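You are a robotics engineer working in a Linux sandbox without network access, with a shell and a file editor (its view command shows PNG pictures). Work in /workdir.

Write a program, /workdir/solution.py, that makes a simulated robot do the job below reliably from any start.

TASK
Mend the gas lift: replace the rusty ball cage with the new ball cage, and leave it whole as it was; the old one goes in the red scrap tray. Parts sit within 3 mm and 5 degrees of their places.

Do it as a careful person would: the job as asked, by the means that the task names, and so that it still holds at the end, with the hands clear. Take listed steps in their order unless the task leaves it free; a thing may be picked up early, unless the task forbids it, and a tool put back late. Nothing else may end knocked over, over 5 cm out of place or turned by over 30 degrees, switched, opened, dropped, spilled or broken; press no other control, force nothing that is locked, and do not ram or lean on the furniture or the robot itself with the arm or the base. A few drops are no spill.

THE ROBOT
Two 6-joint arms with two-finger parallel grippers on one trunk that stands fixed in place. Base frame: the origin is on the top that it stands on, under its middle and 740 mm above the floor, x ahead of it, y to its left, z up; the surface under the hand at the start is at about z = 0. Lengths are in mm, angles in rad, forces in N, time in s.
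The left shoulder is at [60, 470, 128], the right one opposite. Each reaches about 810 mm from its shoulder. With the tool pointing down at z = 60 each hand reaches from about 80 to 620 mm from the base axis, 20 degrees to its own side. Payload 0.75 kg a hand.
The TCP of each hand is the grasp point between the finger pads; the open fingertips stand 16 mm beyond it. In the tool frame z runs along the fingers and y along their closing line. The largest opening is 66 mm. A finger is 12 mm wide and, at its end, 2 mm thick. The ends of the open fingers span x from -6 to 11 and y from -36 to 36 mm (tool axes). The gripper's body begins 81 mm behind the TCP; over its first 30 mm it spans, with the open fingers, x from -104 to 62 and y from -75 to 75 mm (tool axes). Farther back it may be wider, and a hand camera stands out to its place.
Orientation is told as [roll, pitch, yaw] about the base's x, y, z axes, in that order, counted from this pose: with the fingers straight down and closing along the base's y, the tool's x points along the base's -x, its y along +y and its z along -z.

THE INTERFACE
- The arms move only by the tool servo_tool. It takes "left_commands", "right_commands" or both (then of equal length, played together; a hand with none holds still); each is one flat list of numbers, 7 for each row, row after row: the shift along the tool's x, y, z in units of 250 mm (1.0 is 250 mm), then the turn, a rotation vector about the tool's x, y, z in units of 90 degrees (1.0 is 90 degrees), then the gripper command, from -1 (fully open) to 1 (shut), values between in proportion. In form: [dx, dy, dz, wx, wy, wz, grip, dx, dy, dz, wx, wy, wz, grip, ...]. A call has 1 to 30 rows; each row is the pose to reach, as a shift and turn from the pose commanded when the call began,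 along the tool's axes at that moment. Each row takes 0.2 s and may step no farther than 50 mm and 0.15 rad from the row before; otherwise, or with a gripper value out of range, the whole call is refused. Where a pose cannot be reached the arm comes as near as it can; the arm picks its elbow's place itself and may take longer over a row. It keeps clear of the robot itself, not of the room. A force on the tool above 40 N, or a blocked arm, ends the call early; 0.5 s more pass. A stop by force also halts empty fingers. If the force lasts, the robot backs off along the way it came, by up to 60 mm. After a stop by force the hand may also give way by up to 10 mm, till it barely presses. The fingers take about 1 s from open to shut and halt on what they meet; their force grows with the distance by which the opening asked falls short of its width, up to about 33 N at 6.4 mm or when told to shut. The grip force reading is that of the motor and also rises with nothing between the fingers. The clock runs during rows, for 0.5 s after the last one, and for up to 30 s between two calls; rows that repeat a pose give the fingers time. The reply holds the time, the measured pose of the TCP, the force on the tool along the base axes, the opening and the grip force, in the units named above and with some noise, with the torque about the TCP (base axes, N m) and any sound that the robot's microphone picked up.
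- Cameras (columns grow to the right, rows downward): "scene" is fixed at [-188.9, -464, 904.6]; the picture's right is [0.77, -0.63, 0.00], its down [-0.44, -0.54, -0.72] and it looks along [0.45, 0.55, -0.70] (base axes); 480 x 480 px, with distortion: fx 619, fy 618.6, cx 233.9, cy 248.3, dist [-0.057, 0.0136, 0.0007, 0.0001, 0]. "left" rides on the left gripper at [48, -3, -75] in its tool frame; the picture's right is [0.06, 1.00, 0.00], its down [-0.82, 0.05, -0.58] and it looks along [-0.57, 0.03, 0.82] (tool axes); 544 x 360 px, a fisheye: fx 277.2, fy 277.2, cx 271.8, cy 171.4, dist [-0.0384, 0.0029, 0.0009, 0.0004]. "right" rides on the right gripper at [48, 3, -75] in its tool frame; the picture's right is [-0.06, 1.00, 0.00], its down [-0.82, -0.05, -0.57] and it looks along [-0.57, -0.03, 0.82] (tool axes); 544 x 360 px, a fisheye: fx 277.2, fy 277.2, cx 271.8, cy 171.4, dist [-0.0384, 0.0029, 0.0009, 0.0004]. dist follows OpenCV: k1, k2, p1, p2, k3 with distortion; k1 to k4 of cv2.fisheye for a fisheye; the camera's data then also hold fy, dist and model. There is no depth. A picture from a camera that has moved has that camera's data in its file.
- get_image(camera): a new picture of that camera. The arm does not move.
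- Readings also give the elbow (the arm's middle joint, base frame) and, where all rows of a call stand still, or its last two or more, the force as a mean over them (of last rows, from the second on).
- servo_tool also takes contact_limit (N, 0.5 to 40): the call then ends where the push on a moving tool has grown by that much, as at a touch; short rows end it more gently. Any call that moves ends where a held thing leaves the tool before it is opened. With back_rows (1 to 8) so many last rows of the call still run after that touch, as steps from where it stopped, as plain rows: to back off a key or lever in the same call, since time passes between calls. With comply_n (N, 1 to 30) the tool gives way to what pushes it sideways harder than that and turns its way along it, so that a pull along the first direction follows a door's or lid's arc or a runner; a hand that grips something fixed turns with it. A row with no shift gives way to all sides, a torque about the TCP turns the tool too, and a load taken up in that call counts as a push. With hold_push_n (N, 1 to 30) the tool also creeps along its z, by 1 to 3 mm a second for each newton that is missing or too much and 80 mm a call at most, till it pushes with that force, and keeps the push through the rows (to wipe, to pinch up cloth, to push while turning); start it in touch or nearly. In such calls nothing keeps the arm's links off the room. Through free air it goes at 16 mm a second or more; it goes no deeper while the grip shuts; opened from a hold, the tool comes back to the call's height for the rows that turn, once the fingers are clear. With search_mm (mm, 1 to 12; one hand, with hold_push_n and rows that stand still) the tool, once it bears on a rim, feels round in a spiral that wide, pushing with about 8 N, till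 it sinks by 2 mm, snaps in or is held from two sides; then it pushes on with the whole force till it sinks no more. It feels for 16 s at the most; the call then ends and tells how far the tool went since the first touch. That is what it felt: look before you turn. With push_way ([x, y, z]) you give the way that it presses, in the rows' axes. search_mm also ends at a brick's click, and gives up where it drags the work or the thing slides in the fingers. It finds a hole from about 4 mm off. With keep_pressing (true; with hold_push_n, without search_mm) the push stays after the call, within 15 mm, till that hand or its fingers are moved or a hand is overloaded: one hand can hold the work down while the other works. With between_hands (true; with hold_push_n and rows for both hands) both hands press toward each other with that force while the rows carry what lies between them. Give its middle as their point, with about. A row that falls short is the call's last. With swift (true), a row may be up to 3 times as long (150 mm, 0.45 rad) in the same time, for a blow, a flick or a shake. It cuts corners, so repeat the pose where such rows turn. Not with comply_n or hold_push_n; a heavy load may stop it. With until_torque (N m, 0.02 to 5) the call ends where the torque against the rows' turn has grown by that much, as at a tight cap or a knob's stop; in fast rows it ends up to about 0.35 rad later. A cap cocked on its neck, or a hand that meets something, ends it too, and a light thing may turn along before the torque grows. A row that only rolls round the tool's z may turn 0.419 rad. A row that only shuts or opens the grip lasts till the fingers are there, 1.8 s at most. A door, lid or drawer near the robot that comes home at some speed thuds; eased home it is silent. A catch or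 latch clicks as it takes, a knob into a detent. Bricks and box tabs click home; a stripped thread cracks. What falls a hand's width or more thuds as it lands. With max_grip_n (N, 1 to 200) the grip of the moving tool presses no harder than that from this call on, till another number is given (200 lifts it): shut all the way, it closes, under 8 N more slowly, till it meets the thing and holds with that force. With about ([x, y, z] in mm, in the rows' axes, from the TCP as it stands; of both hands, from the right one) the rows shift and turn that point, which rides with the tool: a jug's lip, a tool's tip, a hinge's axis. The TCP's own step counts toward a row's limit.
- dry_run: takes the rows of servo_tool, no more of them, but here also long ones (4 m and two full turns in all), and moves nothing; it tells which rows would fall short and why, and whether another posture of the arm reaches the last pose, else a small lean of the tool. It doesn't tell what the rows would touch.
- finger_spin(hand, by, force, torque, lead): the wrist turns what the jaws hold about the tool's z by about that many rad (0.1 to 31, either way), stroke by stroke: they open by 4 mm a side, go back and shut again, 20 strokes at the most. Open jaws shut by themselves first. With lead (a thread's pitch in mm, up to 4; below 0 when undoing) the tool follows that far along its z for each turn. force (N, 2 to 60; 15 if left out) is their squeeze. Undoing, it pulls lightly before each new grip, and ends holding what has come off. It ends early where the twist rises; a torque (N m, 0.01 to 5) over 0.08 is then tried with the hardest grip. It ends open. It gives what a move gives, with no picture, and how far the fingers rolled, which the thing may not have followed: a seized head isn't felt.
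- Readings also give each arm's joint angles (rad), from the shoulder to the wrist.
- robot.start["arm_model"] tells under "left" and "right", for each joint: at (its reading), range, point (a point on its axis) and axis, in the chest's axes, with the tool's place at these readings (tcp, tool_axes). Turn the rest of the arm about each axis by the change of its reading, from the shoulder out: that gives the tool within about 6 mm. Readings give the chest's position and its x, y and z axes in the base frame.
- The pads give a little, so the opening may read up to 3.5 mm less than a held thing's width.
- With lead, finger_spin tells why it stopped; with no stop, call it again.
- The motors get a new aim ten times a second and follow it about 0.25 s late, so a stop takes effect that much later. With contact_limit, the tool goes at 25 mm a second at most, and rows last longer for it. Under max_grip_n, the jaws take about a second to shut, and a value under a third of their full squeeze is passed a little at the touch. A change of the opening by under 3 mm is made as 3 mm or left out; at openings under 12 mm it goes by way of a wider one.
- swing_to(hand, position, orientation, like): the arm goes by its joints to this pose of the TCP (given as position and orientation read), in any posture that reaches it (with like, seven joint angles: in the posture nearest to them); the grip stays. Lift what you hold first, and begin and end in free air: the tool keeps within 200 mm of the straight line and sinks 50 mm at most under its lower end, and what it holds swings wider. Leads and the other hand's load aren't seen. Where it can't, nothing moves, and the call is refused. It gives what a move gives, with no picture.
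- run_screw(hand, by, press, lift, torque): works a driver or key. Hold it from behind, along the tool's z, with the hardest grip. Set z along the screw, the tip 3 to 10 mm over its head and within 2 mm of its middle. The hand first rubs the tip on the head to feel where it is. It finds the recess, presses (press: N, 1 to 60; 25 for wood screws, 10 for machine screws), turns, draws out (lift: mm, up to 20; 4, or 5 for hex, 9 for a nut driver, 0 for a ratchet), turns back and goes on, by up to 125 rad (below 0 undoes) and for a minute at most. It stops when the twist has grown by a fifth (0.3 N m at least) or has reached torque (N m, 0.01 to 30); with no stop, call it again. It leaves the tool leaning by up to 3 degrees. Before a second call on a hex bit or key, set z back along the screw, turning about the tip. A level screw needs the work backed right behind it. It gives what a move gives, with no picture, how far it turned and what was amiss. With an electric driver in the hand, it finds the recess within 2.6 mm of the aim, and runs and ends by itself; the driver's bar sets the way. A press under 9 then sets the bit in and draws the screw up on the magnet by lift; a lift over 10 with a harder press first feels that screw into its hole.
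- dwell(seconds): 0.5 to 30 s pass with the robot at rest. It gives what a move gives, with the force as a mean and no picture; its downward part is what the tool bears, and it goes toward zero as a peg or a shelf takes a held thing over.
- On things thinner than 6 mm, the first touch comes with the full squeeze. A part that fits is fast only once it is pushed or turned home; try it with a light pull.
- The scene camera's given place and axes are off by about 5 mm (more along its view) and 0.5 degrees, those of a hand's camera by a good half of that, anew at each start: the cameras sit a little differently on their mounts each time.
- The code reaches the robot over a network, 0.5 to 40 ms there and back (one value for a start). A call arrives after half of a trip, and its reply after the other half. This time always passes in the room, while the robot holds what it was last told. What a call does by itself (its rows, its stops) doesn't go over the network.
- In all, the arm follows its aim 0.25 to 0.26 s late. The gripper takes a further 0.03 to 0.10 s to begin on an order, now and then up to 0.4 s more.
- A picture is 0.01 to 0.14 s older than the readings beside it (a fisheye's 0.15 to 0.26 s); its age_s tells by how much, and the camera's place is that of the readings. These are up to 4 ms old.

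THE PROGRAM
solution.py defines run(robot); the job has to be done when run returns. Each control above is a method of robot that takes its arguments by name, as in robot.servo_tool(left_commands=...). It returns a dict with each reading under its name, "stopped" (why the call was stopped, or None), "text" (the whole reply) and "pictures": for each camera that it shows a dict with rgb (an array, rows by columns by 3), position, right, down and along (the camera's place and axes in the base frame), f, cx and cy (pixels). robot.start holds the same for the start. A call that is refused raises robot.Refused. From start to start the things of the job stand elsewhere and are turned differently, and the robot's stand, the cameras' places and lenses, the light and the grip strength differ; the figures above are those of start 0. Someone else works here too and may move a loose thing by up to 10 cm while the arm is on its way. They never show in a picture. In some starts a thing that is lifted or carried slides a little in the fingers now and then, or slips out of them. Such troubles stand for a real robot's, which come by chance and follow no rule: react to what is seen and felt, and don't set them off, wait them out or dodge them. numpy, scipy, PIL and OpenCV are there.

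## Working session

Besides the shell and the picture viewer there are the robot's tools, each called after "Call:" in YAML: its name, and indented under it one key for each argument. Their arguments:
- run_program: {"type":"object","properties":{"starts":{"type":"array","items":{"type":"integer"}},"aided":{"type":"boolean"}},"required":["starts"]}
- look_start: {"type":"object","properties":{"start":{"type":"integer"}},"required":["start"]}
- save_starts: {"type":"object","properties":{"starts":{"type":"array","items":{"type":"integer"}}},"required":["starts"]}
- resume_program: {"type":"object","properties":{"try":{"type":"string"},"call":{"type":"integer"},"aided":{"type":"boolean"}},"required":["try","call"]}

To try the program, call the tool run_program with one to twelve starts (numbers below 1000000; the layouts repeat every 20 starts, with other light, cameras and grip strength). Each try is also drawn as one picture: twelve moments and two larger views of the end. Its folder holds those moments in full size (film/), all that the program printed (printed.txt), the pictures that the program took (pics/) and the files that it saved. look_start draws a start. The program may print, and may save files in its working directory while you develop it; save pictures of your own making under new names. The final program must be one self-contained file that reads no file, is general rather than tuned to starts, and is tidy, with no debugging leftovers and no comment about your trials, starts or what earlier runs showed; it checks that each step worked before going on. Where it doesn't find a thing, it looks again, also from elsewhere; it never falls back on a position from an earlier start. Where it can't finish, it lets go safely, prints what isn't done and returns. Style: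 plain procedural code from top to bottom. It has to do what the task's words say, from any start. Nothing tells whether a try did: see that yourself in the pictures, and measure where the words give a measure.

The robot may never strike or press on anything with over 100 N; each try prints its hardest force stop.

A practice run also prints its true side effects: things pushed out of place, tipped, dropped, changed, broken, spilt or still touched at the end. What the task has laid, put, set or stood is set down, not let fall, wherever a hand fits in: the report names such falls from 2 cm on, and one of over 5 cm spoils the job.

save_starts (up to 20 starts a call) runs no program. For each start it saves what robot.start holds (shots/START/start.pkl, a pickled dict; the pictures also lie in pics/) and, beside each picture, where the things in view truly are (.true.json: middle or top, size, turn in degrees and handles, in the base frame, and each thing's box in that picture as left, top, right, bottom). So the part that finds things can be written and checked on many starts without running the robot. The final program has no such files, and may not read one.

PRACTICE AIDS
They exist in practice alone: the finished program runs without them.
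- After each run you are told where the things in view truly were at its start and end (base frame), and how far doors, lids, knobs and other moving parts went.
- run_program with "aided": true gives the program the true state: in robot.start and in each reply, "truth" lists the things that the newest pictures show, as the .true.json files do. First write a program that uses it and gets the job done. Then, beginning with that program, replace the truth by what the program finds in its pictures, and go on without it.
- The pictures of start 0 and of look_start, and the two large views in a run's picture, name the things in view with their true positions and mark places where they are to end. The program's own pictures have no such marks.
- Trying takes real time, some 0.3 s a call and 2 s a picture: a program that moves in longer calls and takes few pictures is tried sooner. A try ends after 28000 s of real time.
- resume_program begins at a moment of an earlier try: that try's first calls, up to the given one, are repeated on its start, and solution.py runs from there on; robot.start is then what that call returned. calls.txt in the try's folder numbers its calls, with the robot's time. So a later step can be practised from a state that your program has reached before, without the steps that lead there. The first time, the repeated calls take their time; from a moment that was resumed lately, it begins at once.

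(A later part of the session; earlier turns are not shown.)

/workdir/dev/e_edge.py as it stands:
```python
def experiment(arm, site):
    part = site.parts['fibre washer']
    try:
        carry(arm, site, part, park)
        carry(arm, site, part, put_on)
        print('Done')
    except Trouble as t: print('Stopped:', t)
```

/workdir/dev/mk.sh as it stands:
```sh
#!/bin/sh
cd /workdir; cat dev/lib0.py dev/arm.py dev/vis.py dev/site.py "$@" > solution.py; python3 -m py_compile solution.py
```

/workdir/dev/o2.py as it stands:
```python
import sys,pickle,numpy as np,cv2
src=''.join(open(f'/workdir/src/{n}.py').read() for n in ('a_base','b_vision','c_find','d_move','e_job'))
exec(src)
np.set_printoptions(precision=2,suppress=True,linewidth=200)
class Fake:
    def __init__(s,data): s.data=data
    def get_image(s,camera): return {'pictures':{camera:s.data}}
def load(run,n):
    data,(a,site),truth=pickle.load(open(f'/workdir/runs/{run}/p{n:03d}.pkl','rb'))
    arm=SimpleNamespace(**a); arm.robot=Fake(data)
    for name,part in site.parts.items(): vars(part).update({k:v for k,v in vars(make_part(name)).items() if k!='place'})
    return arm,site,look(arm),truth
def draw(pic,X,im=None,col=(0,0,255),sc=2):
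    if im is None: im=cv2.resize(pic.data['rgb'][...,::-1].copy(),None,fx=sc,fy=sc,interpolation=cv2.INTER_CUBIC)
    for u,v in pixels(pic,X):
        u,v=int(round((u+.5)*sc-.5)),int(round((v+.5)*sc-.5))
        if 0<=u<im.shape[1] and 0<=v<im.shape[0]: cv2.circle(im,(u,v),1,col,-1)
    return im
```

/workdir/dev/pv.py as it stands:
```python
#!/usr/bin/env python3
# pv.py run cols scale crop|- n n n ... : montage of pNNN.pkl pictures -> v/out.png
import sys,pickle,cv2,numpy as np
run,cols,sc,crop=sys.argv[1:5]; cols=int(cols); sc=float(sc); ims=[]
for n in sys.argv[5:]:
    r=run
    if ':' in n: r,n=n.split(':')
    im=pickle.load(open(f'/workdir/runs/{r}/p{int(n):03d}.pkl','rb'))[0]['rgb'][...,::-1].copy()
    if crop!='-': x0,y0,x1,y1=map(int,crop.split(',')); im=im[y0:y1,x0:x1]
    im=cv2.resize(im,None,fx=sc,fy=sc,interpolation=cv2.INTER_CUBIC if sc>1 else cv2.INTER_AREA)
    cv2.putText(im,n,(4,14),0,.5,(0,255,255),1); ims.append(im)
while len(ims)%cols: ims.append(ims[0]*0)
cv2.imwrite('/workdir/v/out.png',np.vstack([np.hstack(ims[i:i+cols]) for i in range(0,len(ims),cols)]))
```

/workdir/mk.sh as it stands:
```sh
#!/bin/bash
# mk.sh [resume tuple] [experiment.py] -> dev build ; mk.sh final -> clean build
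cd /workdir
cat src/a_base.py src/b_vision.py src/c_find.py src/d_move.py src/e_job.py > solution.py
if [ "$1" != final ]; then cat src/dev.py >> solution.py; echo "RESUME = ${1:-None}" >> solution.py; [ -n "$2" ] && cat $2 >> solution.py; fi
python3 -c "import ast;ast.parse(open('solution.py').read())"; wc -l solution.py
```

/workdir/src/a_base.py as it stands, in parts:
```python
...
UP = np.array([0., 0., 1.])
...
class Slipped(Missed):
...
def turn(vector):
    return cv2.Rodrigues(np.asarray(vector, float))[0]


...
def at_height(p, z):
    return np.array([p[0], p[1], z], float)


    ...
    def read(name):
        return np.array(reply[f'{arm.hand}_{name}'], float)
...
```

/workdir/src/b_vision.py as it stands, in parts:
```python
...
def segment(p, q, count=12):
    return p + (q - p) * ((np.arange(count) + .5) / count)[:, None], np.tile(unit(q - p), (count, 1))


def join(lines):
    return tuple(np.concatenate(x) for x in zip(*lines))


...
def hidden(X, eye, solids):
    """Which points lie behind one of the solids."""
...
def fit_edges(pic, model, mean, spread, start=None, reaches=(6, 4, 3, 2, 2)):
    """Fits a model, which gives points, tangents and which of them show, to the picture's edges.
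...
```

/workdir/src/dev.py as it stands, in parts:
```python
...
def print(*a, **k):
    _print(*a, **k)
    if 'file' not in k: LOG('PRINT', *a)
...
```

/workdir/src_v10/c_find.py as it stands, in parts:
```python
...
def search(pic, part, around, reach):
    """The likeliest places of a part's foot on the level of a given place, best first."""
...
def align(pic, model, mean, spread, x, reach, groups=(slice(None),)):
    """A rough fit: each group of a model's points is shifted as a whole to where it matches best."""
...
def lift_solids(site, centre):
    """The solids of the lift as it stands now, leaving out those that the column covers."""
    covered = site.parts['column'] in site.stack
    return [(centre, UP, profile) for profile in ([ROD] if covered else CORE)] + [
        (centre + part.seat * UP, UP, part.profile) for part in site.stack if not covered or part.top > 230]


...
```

Call:
resume_program:
  try: "044_start139"
  call: 175
  aided: true

```text
start 139: the program ran to its end; ended at 320 s after 102 calls; force stops 0; side effects: none; picture: runs/045_start139/film.png
truly, at the start (base frame, mm): new ball cage middle [167.0, 83.0, 22.0], turned -90.0 degrees; outer column middle [287.0, -87.0, 153.0], turned -90.0 degrees; column end cap middle [287.0, -86.0, 243.0], turned -90.0 degrees; red scrap tray top [295.0, 57.0, 4.0], turned -67.0 degrees; arm pad middle [342.0, 449.0, 37.0], turned -90.0 degrees; pad plate middle [420.0, 449.0, 21.0], turned -90.0 degrees; armrest leaflet middle [566.0, 604.0, 133.0], turned -90.0 degrees; armrest column middle [367.0, 835.0, 105.0], turned -90.0 degrees
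truly, at the end (base frame, mm): rubber bumper middle [287.0, -87.0, 206.0], turned -90.0 degrees; bearing race middle [287.0, -87.0, 214.0], turned -90.0 degrees; new ball cage middle [167.0, 83.0, 22.0], turned -90.0 degrees; bearing race middle [287.0, -87.0, 224.0], turned -90.0 degrees; fibre washer middle [287.0, -86.0, 228.0], turned -98.0 degrees; outer column middle [465.0, -406.0, 80.0], turned -139.0 degrees; brass washer middle [266.0, -345.0, 2.0], turned -126.0 degrees; retaining clip middle [291.0, -400.0, 5.0], turned -138.0 degrees; red scrap tray top [295.0, 57.0, 4.0], turned -67.0 degrees; arm pad middle [342.0, 449.0, 37.0], turned -90.0 degrees; scrap tray middle [295.0, 57.0, 14.0], turned -67.0 degrees; pad plate middle [420.0, 449.0, 21.0], turned -90.0 degrees; gas lift leaflet middle [549.0, 108.0, 133.0], turned -91.0 degrees; armrest leaflet middle [566.0, 604.0, 133.0], turned -90.0 degrees; armrest column middle [367.0, 835.0, 105.0], turned -90.0 degrees
Done
```

```bash
cd /workdir && grep -vE "fit_part|nudge" runs/045_start139/log.txt | sed 's/  */ /g; s/ sag .*//' | cut -c1-140 | head -48; ./mk.sh "('044_start139',192,4,5)" dev/e_edge.py
```

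```text
[ 175 205.5] ===== fibre washer park real 226
[ 176 206.8] grip 37 -> 36.7 tip [ 473.1 -398.7 191.2] F [-4.6 -1.3 -3.5]
[ 177 211.4] travel True [290.0 -76.8 263.5] miss [-0.0 -1.3 2.7] [ 0.7 -0.6 0.1]
[ 178 211.4] look p018 tip [289.9 -78.1 266.2] w 36.7 
[ 178 211.4] fit_lift 0.67 moves tip by [ 0.1 -0.1 -0.0] off [-1.0 -0.0 -0.6 5.4 -1.2 0.3] [290.0 -76.8]
[ 178 211.4] TOPPLE on lift [293.5 -75.0 237.4] [0.9 0.4 0.0]
[ 179 214.8] slide [295.0 -74.3 263.5] miss [ 0.3 1.2 -2.2] F [1.1 3.8 1.1]
[ 180 216.4] slide [295.0 -74.3 246.4] miss [ 1.5 1.0 -4.8] F [-2.0 -3.3 -4.1]
[ 180 216.4] descend [296.5 -73.3 241.7] to [295.0 -74.3 234.4] () F [-2.0 -3.3 -4.1]
[ 188 222.5] descended False miss [-0.1 0.3 0.2]
[ 189 223.6] grip 0 -> 21.6 tip [294.8 -74.2 234.7] F [-0.7 -2.8 -0.1]
[ 189 223.6] GRASPED fibre washer w 21.6 tip-foot [-0.3 0.1 1.9]
[ 190 225.6] slide [294.8 -74.2 272.2] miss [-0.1 -0.7 1.2] F [-0.6 -3.2 -1.9]
[ 191 229.5] travel True [ 227.2 -284.2 110.0] miss [1.5 0.4 1.8] [ 0.2 -0.2 -0.0]
[ 192 229.5] look p019 tip [ 228.4 -283.9 120.5] w 21.6 [('fibre', [224.0, -292.0, 123.0], 90)]
[ 192 229.5] load fibre washer [ 2.2 -0.1 24.7] [ 0.8 -0.9]
[ 192 229.5] share_of 1.00 [ 223.8 -287.9 0.0]
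[ 193 231.6] slide [ 227.2 -284.2 14.0] miss [-0.3 -0.1 -2.4] F [ 2.2 1.5 -0.5]
[ 193 231.6] descend [ 226.9 -284.3 11.6] to [ 227.2 -284.2 -16.0] () F [ 2.2 1.5 -0.5]
[ 200 237.3] descended True miss [ 0.4 0.2 16.6]
[ 201 238.0] ease tip [ 226.9 -284.4 9.3] F [-2.8 1.2 1.1]
[ 202 239.2] grip 37 -> 36.4 tip [ 228.0 -285.3 9.3] F [-2.0 -3.5 -0.5]
[ 203 240.7] slide [ 228.0 -285.3 29.0] miss [ 1.3 -0.5 0.6] F [-3.2 -2.2 -2.7]
[ 203 240.7] ===== fibre washer put_on real 257
[ 204 241.7] grip 37 -> 36.4 tip [ 229.5 -285.6 29.8] F [-3.1 -1.3 -2.5]
[ 205 243.2] travel True [ 220.8 -291.4 73.4] miss [-1.5 -0.4 0.3] [-0.1 0.1 0.3]
[ 206 243.2] look p020 tip [ 219.4 -291.8 73.7] w 36.4 
[ 206 243.2] share_of 0.05 [ 227.0 -284.2 0.0]
[ 206 243.2] share_of 0.05 [ 227.0 -284.2 0.0]
[ 206 243.2] identify fibre washer [ 225.8 -285.4 11.9] [0.7 0.7 0.0]
[ 207 246.2] grip 37 -> 36.4 tip [ 220.0 -291.4 74.4] F [-1.6 -1.3 -2.4]
[ 208 248.0] travel True [ 227.0 -284.2 33.4] miss [ 2.0 -1.2 -1.5] [-0.3 -0.1 -0.3]
[ 209 248.0] look p021 tip [ 229.0 -285.4 31.9] w 36.4 
[ 209 248.0] share_of 0.06 [ 227.1 -284.3 0.0]
[ 209 248.0] share_of 0.06 [ 227.2 -284.3 0.0]
[ 209 248.0] identify fibre washer [ 226.0 -285.5 11.9] [0.7 0.7 0.0]
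[ 209 248.0] TOPPLE
[ 210 250.9] grip 0 -> 0.0 tip [ 228.7 -285.4 31.6] F [1.3 2.9 0.8]
[ 211 252.5] slide [ 242.1 -268.5 31.6] miss [ 0.6 -0.8 -0.7] F [-2.2 -1.5 -2.8]
[ 212 254.0] slide [ 242.1 -268.5 15.5] miss [-0.2 -0.5 -0.7] F [2.2 3.9 0.0]
[ 213 256.6] slide [ 224.6 -287.0 15.5] miss [0.8 0.5 0.3] F [1.8 1.7 2.6]
[ 214 258.3] slide [ 225.4 -286.5 45.8] miss [ 1.1 -0.3 0.9] F [-1.8 -2.0 -1.5]
[ 215 259.7] grip 37 -> 37.1 tip [ 226.8 -286.6 46.9] F [-0.2 -1.5 -1.1]
[ 216 260.6] grip 37 -> 37.1 tip [ 226.9 -286.5 47.0] F [-1.7 -0.1 -1.1]
[ 217 262.3] travel True [ 227.2 -284.3 33.4] miss [ 0.1 0.3 -2.1] [-0.2 0.1 0.2]
[ 218 262.3] look p022 tip [ 227.3 -284.0 31.3] w 37.1 
[ 218 262.3] share_of 0.09 [ 219.4 -292.4 0.2]
[ 218 262.3] identify fibre washer [ 219.4 -292.4 0.0] [0.0 0.0 1.0]
1377 solution.py
```

Call:
resume_program:
  try: "044_start139"
  call: 192
  aided: true

```text
start 139: the program ran to its end; ended at 410 s after 156 calls; force stops 0; side effects: none; picture: runs/046_start139/film.png
truly, at the start (base frame, mm): new ball cage middle [167.0, 83.0, 22.0], turned -90.0 degrees; outer column middle [287.0, -87.0, 153.0], turned -90.0 degrees; column end cap middle [287.0, -86.0, 243.0], turned -90.0 degrees; red scrap tray top [295.0, 57.0, 4.0], turned -67.0 degrees; arm pad middle [342.0, 449.0, 37.0], turned -90.0 degrees; pad plate middle [420.0, 449.0, 21.0], turned -90.0 degrees; armrest leaflet middle [566.0, 604.0, 133.0], turned -90.0 degrees; armrest column middle [367.0, 835.0, 105.0], turned -90.0 degrees
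truly, at the end (base frame, mm): rubber bumper middle [287.0, -87.0, 206.0], turned -89.0 degrees; bearing race middle [287.0, -87.0, 214.0], turned -89.0 degrees; new ball cage middle [167.0, 83.0, 22.0], turned -90.0 degrees; bearing race middle [287.0, -87.0, 224.0], turned -89.0 degrees; fibre washer middle [287.0, -86.0, 228.0], turned -55.0 degrees; outer column middle [425.0, -282.0, 80.0], turned -121.0 degrees; brass washer middle [266.0, -345.0, 2.0], turned -126.0 degrees; red scrap tray top [295.0, 57.0, 4.0], turned -67.0 degrees; arm pad middle [342.0, 449.0, 37.0], turned -90.0 degrees; scrap tray middle [295.0, 57.0, 14.0], turned -67.0 degrees; pad plate middle [420.0, 449.0, 21.0], turned -90.0 degrees; gas lift leaflet middle [549.0, 108.0, 133.0], turned -91.0 degrees; armrest leaflet middle [566.0, 604.0, 133.0], turned -90.0 degrees; armrest column middle [367.0, 835.0, 105.0], turned -90.0 degrees
Done
```

```bash
cd /workdir && for s in 131 132 133 136 141 155 157; do echo "## $s"; grep -nE "PRINT.*(slipped|askew)" runs/044_start$s/log.txt | cut -d: -f1 | while read n; do head -$n runs/044_start$s/log.txt | grep -vE "fit_|share_of|identify" | tail -7 | grep -vE "nudge" | sed 's/  */ /g; s/ sag .*//; s/; the commanded.*//' | cut -c1-135; echo; done; done | head -120
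```

```text
## 131
[ 602 654.4] descended True miss [-0.8 -1.5 4.4]
[ 603 655.1] ease tip [ 429.7 -275.3 105.5] F [-1.4 -1.4 -1.3]
[ 604 656.4] grip 0 -> 48.3 tip [ 430.1 -275.7 105.7] F [0.7 0.1 0.6]
[ 604 656.4] GRASPED column w 48.3 tip-foot [ 1.4 -3.6 110.9]
[ 605 658.6] slide [ 430.1 -275.7 140.7] miss [-2.6 -1.3 -2.9] F [-2.2 -0.6 -0.2]
[ 606 658.6] STOPPED stopped in row 6 (right hand): the held thing left the tool
[ 606 660.9] PRINT column: it slipped out of the fingers; trying again

## 132
[ 256 267.3] descended False miss [-1.8 -0.4 0.3]
[ 257 269.0] grip 0 -> 48.6 tip [ 472.8 -396.3 100.7] F [2.2 1.8 2.8]
[ 257 269.0] GRASPED column w 48.6 tip-foot [ -3.3 0.4 107.9]
[ 258 270.7] slide [ 472.8 -396.3 135.7] miss [-3.8 -0.3 -4.7] F [-4.5 0.3 -7.4]
[ 259 270.7] STOPPED stopped in row 7 (right hand): the held thing left the tool
[ 259 273.1] PRINT column: it slipped out of the fingers; trying again

[ 397 426.4] descended False miss [-0.3 0.2 -0.1]
[ 398 427.6] grip 0 -> 22.8 tip [ 297.9 -165.7 217.3] F [-0.6 -0.4 -0.4]
[ 398 427.6] GRASPED rusty cage w 22.8 tip-foot [-0.3 -0.1 1.8]
[ 399 427.6] STOPPED stopped in row 7 (right hand): the held thing left the tool
[ 399 429.8] PRINT rusty cage: it slipped out of the fingers; trying again

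[ 676 727.0] descended True miss [ 2.2 0.2 16.6]
[ 677 727.8] ease tip [ 474.9 -396.3 138.7] F [-3.2 -0.5 -3.3]
[ 678 728.9] grip 63 -> 63.3 tip [ 475.3 -395.1 139.2] F [-2.0 -0.2 0.7]
[ 679 730.9] slide [ 475.3 -395.1 181.8] miss [-0.8 2.7 3.3] F [-2.9 -0.7 -4.1]
[ 679 730.9] PRINT column: it sits askew in the fingers or jams, and needs a new hold; trying again

## 133
[ 406 458.7] descended True miss [-0.2 -0.8 19.3]
[ 407 459.4] ease tip [ 178.3 -247.2 2.6] F [-1.9 -0.2 -1.5]
[ 408 460.5] grip 39 -> 39.5 tip [ 178.1 -248.4 2.4] F [-1.7 -1.4 -1.2]
[ 409 462.2] slide [ 178.1 -248.4 32.3] miss [-0.7 -1.0 0.4] F [-2.4 -3.7 -1.5]
[ 409 462.2] PRINT race: it sits askew in the fingers or jams, and needs a new hold; trying again

## 136
[ 686 717.7] descended True miss [ 0.5 0.5 16.8]
[ 687 718.4] ease tip [ 272.2 -337.0 0.8] F [0.0 2.3 8.1]
[ 688 720.3] grip 41 -> 40.8 tip [ 271.9 -336.8 0.9] F [-1.8 -0.4 -1.4]
[ 689 722.0] slide [ 271.9 -336.8 29.7] miss [-0.6 -1.2 -0.9] F [-2.2 -2.4 -3.4]
[ 689 722.0] PRINT brass washer: it sits askew in the fingers or jams, and needs a new hold; trying again

## 141
[ 237 261.0] ease tip [ 472.9 -396.5 0.7] F [-1.5 -1.0 0.7]
[ 238 262.1] grip 0 -> 21.8 tip [ 472.4 -396.3 0.9] F [-4.1 -0.4 1.7]
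[ 238 262.1] GRASPED fibre washer w 21.8 tip-foot [-0.7 0.5 0.9]
[ 239 263.8] slide [ 472.4 -396.3 35.9] miss [-1.3 -1.0 -1.7] F [-5.0 -0.5 -4.0]
[ 240 263.8] STOPPED stopped in row 25 (right hand): the held thing left the tool
[ 240 263.8] TEXT ['heard: thud']
[ 240 270.0] PRINT fibre washer: it slipped out of the fingers; trying again

[ 616 662.7] descended True miss [ 3.9 -1.4 15.9]
[ 617 663.5] ease tip [ 469.8 -382.5 149.7] F [ 3.1 0.3 -1.9]
[ 618 664.6] grip 63 -> 63.1 tip [ 470.0 -383.5 150.1] F [-0.2 -1.2 -0.7]
[ 619 666.3] slide [ 470.0 -383.5 180.4] miss [ 0.7 -0.5 3.8] F [-2.0 -0.4 -2.1]
[ 619 666.3] PRINT column: it sits askew in the fingers or jams, and needs a new hold; trying again

[ 834 867.4] descended True miss [ 0.6 0.1 15.4]
[ 835 868.1] ease tip [ 272.3 -337.9 0.4] F [-1.7 1.1 4.1]
[ 836 869.2] grip 41 -> 40.7 tip [ 273.7 -339.3 0.8] F [-0.4 -1.2 0.3]
[ 837 871.0] slide [ 273.7 -339.3 28.6] miss [ 0.3 -0.4 -0.1] F [-3.4 -2.7 -3.1]
[ 837 871.0] PRINT brass washer: it sits askew in the fingers or jams, and needs a new hold; trying again

## 155
[ 645 693.2] descended True miss [ 2.8 1.0 18.3]
[ 646 693.9] ease tip [ 475.9 -397.9 108.0] F [ 1.4 1.1 -3.3]
[ 647 695.0] grip 63 -> 63.4 tip [ 476.2 -398.6 108.3] F [-2.4 0.9 -4.1]
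[ 648 697.6] slide [ 476.2 -398.6 183.1] miss [ 1.6 -1.0 6.3] F [-2.3 0.2 -3.7]
[ 648 697.6] PRINT column: it sits askew in the fingers or jams, and needs a new hold; trying again

[ 751 808.0] ease tip [ 273.9 -337.1 0.3] F [-4.5 3.4 5.5]
[ 752 809.3] grip 0 -> 25.0 tip [ 275.8 -339.4 0.3] F [-2.1 -1.7 1.0]
[ 752 809.3] GRASPED brass washer w 25.0 tip-foot [ 1.9 -2.2 0.3]
[ 753 811.1] slide [ 275.8 -339.4 35.3] miss [ 1.6 -0.6 1.4] F [-3.6 -0.1 -3.3]
[ 754 811.1] STOPPED stopped in row 16 (right hand): the held thing left the tool
[ 754 811.1] TEXT ['heard: thud']
[ 754 815.4] PRINT brass washer: it slipped out of the fingers; trying again

[ 769 834.6] ease tip [ 200.4 -288.4 0.2] F [-2.1 -3.7 -0.4]
[ 770 835.8] grip 0 -> 25.0 tip [ 200.4 -288.5 0.4] F [-2.5 -3.1 0.5]
[ 770 835.8] GRASPED brass washer w 25.0 tip-foot [0.4 0.5 0.4]
[ 771 837.5] slide [ 200.4 -288.5 35.4] miss [-0.3 1.7 0.2] F [-2.7 -3.8 -2.2]
[ 772 837.5] STOPPED stopped in row 8 (right hand): the held thing left the tool
[ 772 837.5] TEXT ['heard: thud']
[ 772 840.3] PRINT brass washer: it slipped out of the fingers; trying again

[ 928 1008.0] descended True miss [ 0.6 -0.0 15.5]
[ 929 1008.8] ease tip [ 297.4 -393.1 7.5] F [-5.5 -1.6 -2.2]
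[ 930 1009.9] grip 35 -> 35.4 tip [ 297.9 -393.2 7.7] F [-5.5 -0.4 -1.6]
[ 931 1011.6] slide [ 297.9 -393.2 34.3] miss [ 0.2 2.0 -1.3] F [-3.5 0.0 -3.3]
[ 931 1011.6] PRINT clip: it sits askew in the fingers or jams, and needs a new hold; trying again

## 157
[ 98 109.0] descended True miss [-0.4 0.5 13.9]
[ 99 109.8] ease tip [298.1 -98.7 233.0] F [ 4.1 6.0 12.9]
[ 100 111.1] grip 0 -> 26.0 tip [298.4 -98.4 233.1] F [3.2 4.7 8.3]
[ 100 111.1] GRASPED brass washer w 26.0 tip-foot [-0.1 0.7 0.1]
[ 101 111.1] STOPPED stopped in row 6 (right hand): the held thing left the tool
[ 101 113.0] PRINT brass washer: it slipped out of the fingers; trying again
```

```bash
cd /workdir && for r in 032 033 034 035 043 044; do echo "$r: $(for d in runs/${r}_start*; do n=$(grep -c 'left the tool' $d/log.txt); a=$(grep -c 'askew' $d/log.txt); echo -n "${d##*start}:$n/$a "; done)"; done; ./mk.sh "('044_start157',305,6,7)"
```

```text
032: 10:0/0 11:0/0 12:0/0 13:1/0 14:0/0 15:2/0 3:0/0 4:0/0 6:0/0 7:0/0 8:0/0 9:0/0 
033: 12:0/0 16:0/0 17:0/0 18:0/0 19:0/0 33:0/0 35:0/0 48:0/0 50:0/0 55:0/0 71:0/0 93:0/0 
034: 100:0/0 101:0/1 102:1/0 103:0/0 104:0/0 105:0/0 106:0/0 107:0/0 108:0/0 109:0/0 17:1/0 19:0/0 
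035: 102:0/0 110:0/0 111:0/0 112:0/0 113:0/1 114:0/0 115:1/0 116:0/0 117:1/0 118:0/0 119:0/0 17:0/1 
043: 115:0/0 117:0/0 120:0/1 121:0/0 122:0/0 123:0/0 124:0/0 125:0/0 126:0/0 127:0/0 128:3/0 129:0/0 
044: 130:0/0 131:1/0 132:2/1 133:0/1 134:0/0 136:0/1 138:0/0 139:0/0 140:0/0 141:1/2 155:2/2 157:1/0 
1370 solution.py
```

Call:
resume_program:
  try: "044_start157"
  call: 305
  aided: true

```text
start 157: the program ran to its end; ended at 412 s after 67 calls; force stops 0; side effects: none; picture: runs/047_start157/film.png
truly, at the start (base frame, mm): new ball cage middle [167.0, 83.0, 22.0], turned -90.0 degrees; outer column middle [287.0, -87.0, 153.0], turned -90.0 degrees; column end cap middle [287.0, -86.0, 243.0], turned -90.0 degrees; red scrap tray top [288.0, 117.0, 4.0], turned -85.0 degrees; arm pad middle [342.0, 449.0, 37.0], turned -90.0 degrees; pad plate middle [420.0, 449.0, 21.0], turned -90.0 degrees; armrest leaflet middle [566.0, 604.0, 133.0], turned -90.0 degrees; armrest column middle [367.0, 835.0, 105.0], turned -90.0 degrees
truly, at the end (base frame, mm): rubber bumper middle [287.0, -87.0, 206.0], turned -90.0 degrees; bearing race middle [287.0, -87.0, 214.0], turned -90.0 degrees; new ball cage middle [167.0, 83.0, 22.0], turned -90.0 degrees; outer column middle [428.0, -259.0, 80.0], turned -114.0 degrees; rusty ball cage middle [294.0, 120.0, 7.0], turned -108.0 degrees; red scrap tray top [289.0, 119.0, 4.0], turned -85.0 degrees; scrap tray middle [289.0, 119.0, 14.0], turned -85.0 degrees; gas lift leaflet middle [509.0, 103.0, 133.0], turned -103.0 degrees; arm pad middle [342.0, 449.0, 37.0], turned -90.0 degrees; pad plate middle [420.0, 449.0, 21.0], turned -90.0 degrees; armrest leaflet middle [566.0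, 604.0, 133.0], turned -90.0 degrees; armrest column middle [367.0, 835.0, 105.0], turned -90.0 degrees
rusty cage: the fingers did not shut squarely on it (22.4 mm); trying again
```

```bash
cd /workdir && cat > /tmp/t34.py <<'E'
import pickle,glob,sys,os,re,numpy as np
for d in sorted(sum((glob.glob(f'/workdir/runs/{p}') for p in sys.argv[1:]),[])):
    seen={}; out=[]
    for f in sorted(glob.glob(d+'/p*.pkl')):
        truth=pickle.load(open(f,'rb'))[2] or []
        for t in truth:
            n=t['name']
            if any(w in n for w in ('cage','washer','race','clip','outer','cap','bumper')) or 'centre' not in t: continue
            c=np.array(t['centre'])
            if n in seen and np.linalg.norm(c-seen[n][0])>7: out.append(f"{n} p{seen[n][1]}->{f[-7:-4]} {c-seen[n][0]}")
            seen[n]=c,f[-7:-4]
    print(os.path.basename(d),out, [ (n,v[0].tolist()) for n,v in seen.items() if 'gas' in n])
E
python3 /tmp/t34.py '044_start*' '043_start*' '047*'
```

```text
043_start115 [] [('gas lift leaflet', [528.0, 109.0, 133.0])]
043_start117 [] [('gas lift leaflet', [509.0, 103.0, 133.0])]
043_start120 [] [('gas lift leaflet', [556.0, 63.0, 133.0])]
043_start121 [] [('gas lift leaflet', [611.0, 3.0, 133.0])]
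043_start122 ['scrap tray p023->024 [ 5. -5.  0.]'] [('gas lift leaflet', [520.0, 73.0, 133.0])]
043_start123 [] [('gas lift leaflet', [530.0, 23.0, 133.0])]
043_start124 [] [('gas lift leaflet', [538.0, 105.0, 133.0])]
043_start125 [] [('gas lift leaflet', [516.0, 94.0, 133.0])]
043_start126 [] [('gas lift leaflet', [590.0, 2.0, 133.0])]
043_start127 [] [('gas lift leaflet', [603.0, 15.0, 133.0])]
043_start128 [] [('gas lift leaflet', [521.0, 98.0, 133.0])]
043_start129 [] [('gas lift leaflet', [452.0, 82.0, 133.0])]
044_start130 [] [('gas lift leaflet', [537.0, 8.0, 133.0])]
044_start131 [] [('gas lift leaflet', [465.0, 75.0, 133.0])]
044_start132 [] [('gas lift leaflet', [542.0, 42.0, 133.0])]
044_start133 [] [('gas lift leaflet', [531.0, 18.0, 133.0])]
044_start134 [] [('gas lift leaflet', [544.0, 3.0, 133.0])]
044_start136 [] [('gas lift leaflet', [625.0, 45.0, 133.0])]
044_start138 [] [('gas lift leaflet', [528.0, 79.0, 133.0])]
044_start139 [] [('gas lift leaflet', [549.0, 108.0, 133.0])]
044_start140 [] [('gas lift leaflet', [556.0, 63.0, 133.0])]
044_start141 [] [('gas lift leaflet', [611.0, 3.0, 133.0])]
044_start155 [] [('gas lift leaflet', [528.0, 109.0, 133.0])]
044_start157 [] [('gas lift leaflet', [509.0, 103.0, 133.0])]
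047_start157 [] [('gas lift leaflet', [509.0, 103.0, 133.0])]
```

```bash
cd /workdir && python3 /tmp/t34.py '03[2-5]_start*' '041*' | grep -v " \[\] " | cut -c1-200; python3 - <<'E'
import pickle,glob,re,numpy as np
res={}
for d in sorted(glob.glob('/workdir/runs/04[34]_start*')+glob.glob('/workdir/runs/035_start*')):
    n=int(d.split('start')[1])%20
    if n in res: continue
    lift=leaf=None
    for f in sorted(glob.glob(d+'/p*.pkl')):
        for t in pickle.load(open(f,'rb'))[2] or []:
            if 'gas lift leaflet' in t['name']: leaf=t
            if 'bumper' in t['name']: lift=np.array(t['centre'])
        if leaf and lift is not None: break
    res[n]=(lift,leaf)
print(res[0][1])
for n,(lift,t) in sorted(res.items()):
    print(n,(np.array(t['centre'])-lift)[:2],t.get('yaw'),t.get('size'))
E
```

```text
033_start18 ['scrap tray p025->026 [-2. -7.  0.]'] [('gas lift leaflet', [528.0, 79.0, 133.0])]
034_start102 ['scrap tray p025->026 [ 5. -5.  0.]'] [('gas lift leaflet', [520.0, 73.0, 133.0])]
034_start17 ['gas lift leaflet p083->084 [15.  0.  0.]'] [('gas lift leaflet', [525.0, 103.0, 133.0])]
035_start111 ['scrap tray p021->022 [-1. -7.  0.]'] [('gas lift leaflet', [465.0, 75.0, 133.0])]
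035_start17 ['scrap tray p021->022 [-7. -1.  0.]'] [('gas lift leaflet', [509.0, 103.0, 133.0])]
{'name': 'gas lift leaflet', 'centre': [556.0, 63.0, 133.0], 'size': [420.0, 193.0, 265.0], 'yaw': -90.0, 'tilt': 0, 'foot_top_z': [0.0, 265.0]}
0 [269. 220.] -90.0 [420.0, 193.0, 265.0]
1 [253. 160.] -92.0 [420.0, 193.0, 265.0]
2 [233. 160.] -93.0 [420.0, 193.0, 265.0]
3 [243. 180.] -82.0 [420.0, 193.0, 265.0]
4 [251. 192.] -95.0 [420.0, 193.0, 265.0]
5 [264. 216.] -90.0 [420.0, 193.0, 265.0]
6 [232. 159.] -91.0 [420.0, 193.0, 265.0]
7 [245. 172.] -93.0 [420.0, 193.0, 265.0]
8 [269. 220.] -90.0 [420.0, 193.0, 265.0]
9 [235. 169.] -83.0 [420.0, 193.0, 265.0]
10 [250. 166.] -88.0 [420.0, 193.0, 265.0]
11 [248. 161.] -90.0 [420.0, 193.0, 265.0]
12 [255. 199.] -91.0 [420.0, 193.0, 265.0]
13 [244. 175.] -88.0 [420.0, 193.0, 265.0]
14 [257. 160.] -86.0 [420.0, 193.0, 265.0]
15 [241. 195.] -93.0 [420.0, 193.0, 265.0]
16 [267. 202.] -89.0 [420.0, 193.0, 265.0]
17 [222. 189.] -103.0 [420.0, 193.0, 265.0]
18 [241. 166.] -95.0 [420.0, 193.0, 265.0]
19 [262. 194.] -91.0 [420.0, 193.0, 265.0]
```

```bash
cd /workdir && grep -n "p08[2-5]" runs/034_start17/log.txt | cut -c1-150; awk '/look p081/{f=1} /look p085/{f=0} f' runs/034_start17/log.txt | grep -vE "nudge|fit_" | sed 's/  */ /g; s/ sag .*//' | cut -c1-150; python3 dev/pv.py 034_start17 2 1.0 - 83 84
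```

```text
1182:[ 860  907.9] look p082 tip [143.9 -79.7 280.2] w 65.9 
1187:[ 862  910.1] look p083 tip [ 236.8 -189.3  278.1] w 65.9 
1192:[ 864  915.0] look p084 tip [425.3 -40.1  85.5] w 65.6 
1196:[ 866  920.2] look p085 tip [ 347.2 -305.7  276.4] w 65.9 
[ 858 905.2] look p081 tip [ 178.0 -151.0 279.1] w 65.9 
[ 858 905.2] identify cap None None
[ 859 907.9] travel True [143.3 -78.7 280.0] miss [ 0.6 -1.0 0.2] [-0.4 -0.6 -0.1]
[ 860 907.9] look p082 tip [143.9 -79.7 280.2] w 65.9 
[ 860 907.9] identify cap None None
[ 861 910.1] travel True [ 235.0 -190.1 280.0] miss [ 1.8 0.8 -1.9] [ 0.1 -0.3 -0.3]
[ 862 910.1] look p083 tip [ 236.8 -189.3 278.1] w 65.9 
[ 862 910.1] identify cap [423.9 -41.6 3.3] [0.0 0.0 1.0]
[ 863 915.0] travel True [423.9 -41.6 68.3] miss [ 1.5 1.4 17.3] [ 1.4 -1.0 -0.2]
[ 864 915.0] look p084 tip [425.3 -40.1 85.5] w 65.6 
[ 864 915.0] identify cap None None
[ 865 920.2] travel True [ 345.9 -305.0 280.0] miss [ 1.3 -0.7 -3.6] [-0.5 0.8 -0.4]
```

View /workdir/v/out.png

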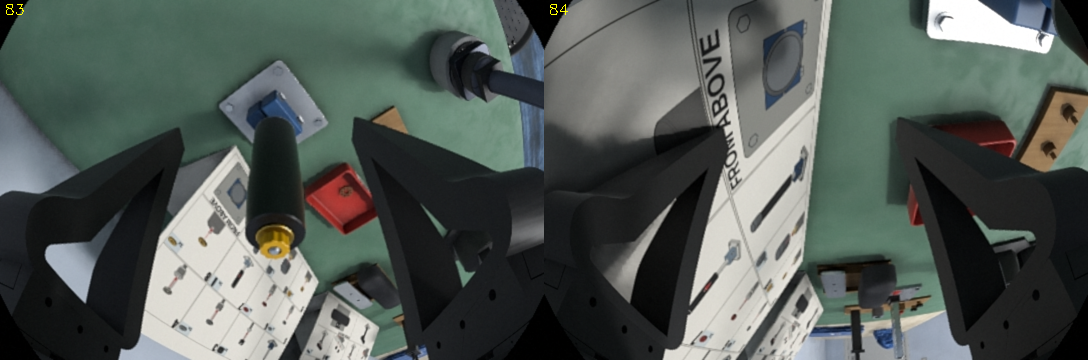

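```bash
cd /workdir && cat > /tmp/t35.py <<'E'
import re,glob,os,time
exec(open('/workdir/dev/o2.py').read())
LEAFLET=np.array([148,-22,0]); LEAFLET_EDGES=np.array([[0,300,0],[137,0,265]])
def fit_leaflet(pic,site):
    def model(x,check):
        corner=np.r_[x[:2],2]
        X,T=join([segment(corner,corner+turn(x[2]*UP)@e,60) for e in LEAFLET_EDGES])
        return (X-pic.eye)@pic.axes,T@pic.axes,check and ~hidden(X,pic.eye,lift_solids(site,site.centre))
    mean,spread=np.r_[(site.centre+LEAFLET)[:2],0],np.diag([25,25,.1])
    fits=[]
    for yaw in (0,-.15,.15):
        x=mean+[0,0,yaw]
        x=align(pic,model,x,spread*[1,1,.01],x,36)
        fits.append(fit_edges(pic,model,mean,spread,x))
    return max(fits,key=lambda f:f[1])
ims=[]
for d in sorted(glob.glob('runs/04[34]_start*')+glob.glob('runs/035_start*')):
    L=open(d+'/log.txt').read().split('\n'); run=os.path.basename(d)
    i=[k for k,l in enumerate(L) if '=====' in l][0]
    n=[int(re.search(r'look p(\d+)',l).group(1)) for l in L[:i] if 'look p' in l][-1]
    arm,site,pic,truth=load(run,n)
    s=sorted(glob.glob(d+'/s_*.pkl'),key=lambda f:int(f.split('s_')[-1][:-4]))[0]
    (a,site),_=pickle.load(open(s,'rb')); arm=SimpleNamespace(**a); pic.eye,pic.axes=arm.p+arm.R@arm.eye,arm.R@arm.lens
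    t=time.time(); x,share,_=fit_leaflet(pic,site); t=time.time()-t
    T={}
    for f in sorted(glob.glob(d+'/p*.pkl'))[:12]:
        for q in pickle.load(open(f,'rb'))[2] or []: T.setdefault(q['name'],q)
    q=T['gas lift leaflet']; yaw=np.radians(q['yaw']+90); c=at_height(q['centre'],0)+turn(yaw*UP)@[-96.5,-210,0]-at_height(T['outer column']['centre'],0)
    print(run,n,'%.2f'%share,c[:2].round(),(x[:2]-site.centre[:2]-c[:2]).round(),'%.0f %.0f'%(np.degrees(yaw),np.degrees(x[2]-yaw)),'site yaw %.0f'%np.degrees(site.yaw),'%.1fs'%t)
    corner=np.r_[x[:2],2]; im=draw(pic,join([segment(corner,corner+turn(x[2]*UP)@e,30) for e in LEAFLET_EDGES])[0],sc=1); ims.append(cv2.resize(im,None,fx=.6,fy=.6))
cv2.imwrite('v/out.png',np.vstack([np.hstack(ims[i:i+4]) for i in range(12,24,4)]))
E
python3 /tmp/t35.py
```

```text
035_start102 2 1.00 [126. -45.] [4. 1.] -3 2 site yaw 1 0.1s
035_start110 2 0.96 [161. -48.] [-0. -1.] 2 -1 site yaw -0 0.1s
035_start111 2 0.93 [152. -48.] [  2. -15.] 0 -4 site yaw 86 0.1s
035_start112 2 1.00 [155.  -9.] [1. 2.] -1 1 site yaw 1 0.1s
035_start113 2 1.00 [155. -38.] [3. 2.] 2 1 site yaw 1 0.1s
035_start114 2 1.00 [175. -56.] [1. 2.] 4 -0 site yaw 0 0.1s
035_start115 2 1.00 [134.  -9.] [ 2. -1.] -3 1 site yaw 1 0.1s
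035_start116 2 1.00 [174. -10.] [-1. -3.] 1 -1 site yaw -1 0.1s
035_start117 2 0.98 [81.  7.] [-0. -1.] -13 -0 site yaw -0 0.1s
035_start118 2 1.00 [127. -35.] [ 2. -0.] -5 1 site yaw 1 0.1s
035_start119 2 1.00 [162. -13.] [-0.  2.] -1 0 site yaw 1 0.1s
035_start17 2 0.56 [81.  7.] [ 1. -9.] -13 18 site yaw 0 0.1s
043_start115 2 1.00 [134.  -9.] [ 2. -1.] -3 1 site yaw 1 0.1s
043_start117 2 0.56 [81.  7.] [16. -2.] -13 3 site yaw -0 0.1s
043_start120 2 1.00 [172.  10.] [ 2. -1.] 0 -0 site yaw 0 0.1s
043_start121 2 1.00 [149. -47.] [-1. -0.] -2 -1 site yaw 0 0.1s
043_start122 2 1.00 [126. -45.] [4. 1.] -3 2 site yaw 1 0.1s
043_start123 2 0.97 [177. -41.] [1. 4.] 8 1 site yaw 1 0.1s
043_start124 2 1.00 [137.  -9.] [ 2. 11.] -5 5 site yaw 5 0.1s
043_start125 2 1.00 [168.   6.] [ 5. -5.] 0 0 site yaw -0 0.1s
043_start126 2 1.00 [132. -49.] [ 1. -1.] -1 -1 site yaw -1 0.1s
043_start127 2 1.00 [138. -33.] [ 2. -3.] -3 -1 site yaw -1 0.1s
043_start128 2 1.00 [172.  10.] [7. 2.] 0 -1 site yaw 89 0.1s
043_start129 2 0.95 [165. -51.] [ 9. -0.] 7 2 site yaw 91 0.1s
044_start130 2 0.99 [161. -48.] [ 1. -1.] 2 -1 site yaw -1 0.1s
044_start131 2 0.85 [152. -48.] [  2. -15.] 0 -4 site yaw 86 0.1s
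044_start132 2 0.83 [155.  -9.] [-0. -1.] -1 1 site yaw 91 0.1s
044_start133 2 1.00 [155. -38.] [3. 2.] 2 1 site yaw 1 0.1s
044_start134 2 0.98 [175. -56.] [1. 2.] 4 0 site yaw 0 0.1s
044_start136 2 1.00 [174. -10.] [-0. -3.] 1 -1 site yaw -1 0.1s
044_start138 2 0.88 [127. -35.] [ 2. -6.] -5 1 site yaw 1 0.1s
044_start139 5 1.00 [162. -13.] [-0. -9.] -1 -0 site yaw 0 0.1s
044_start140 2 1.00 [172.  10.] [2. 0.] 0 0 site yaw -0 0.1s
044_start141 2 1.00 [149. -47.] [-0.  0.] -2 -1 site yaw -0 0.1s
044_start155 2 1.00 [134.  -9.] [ 2. -0.] -3 1 site yaw 1 0.1s
044_start157 3 0.89 [81.  7.] [12.  0.] -13 -5 site yaw 93 0.1s
```

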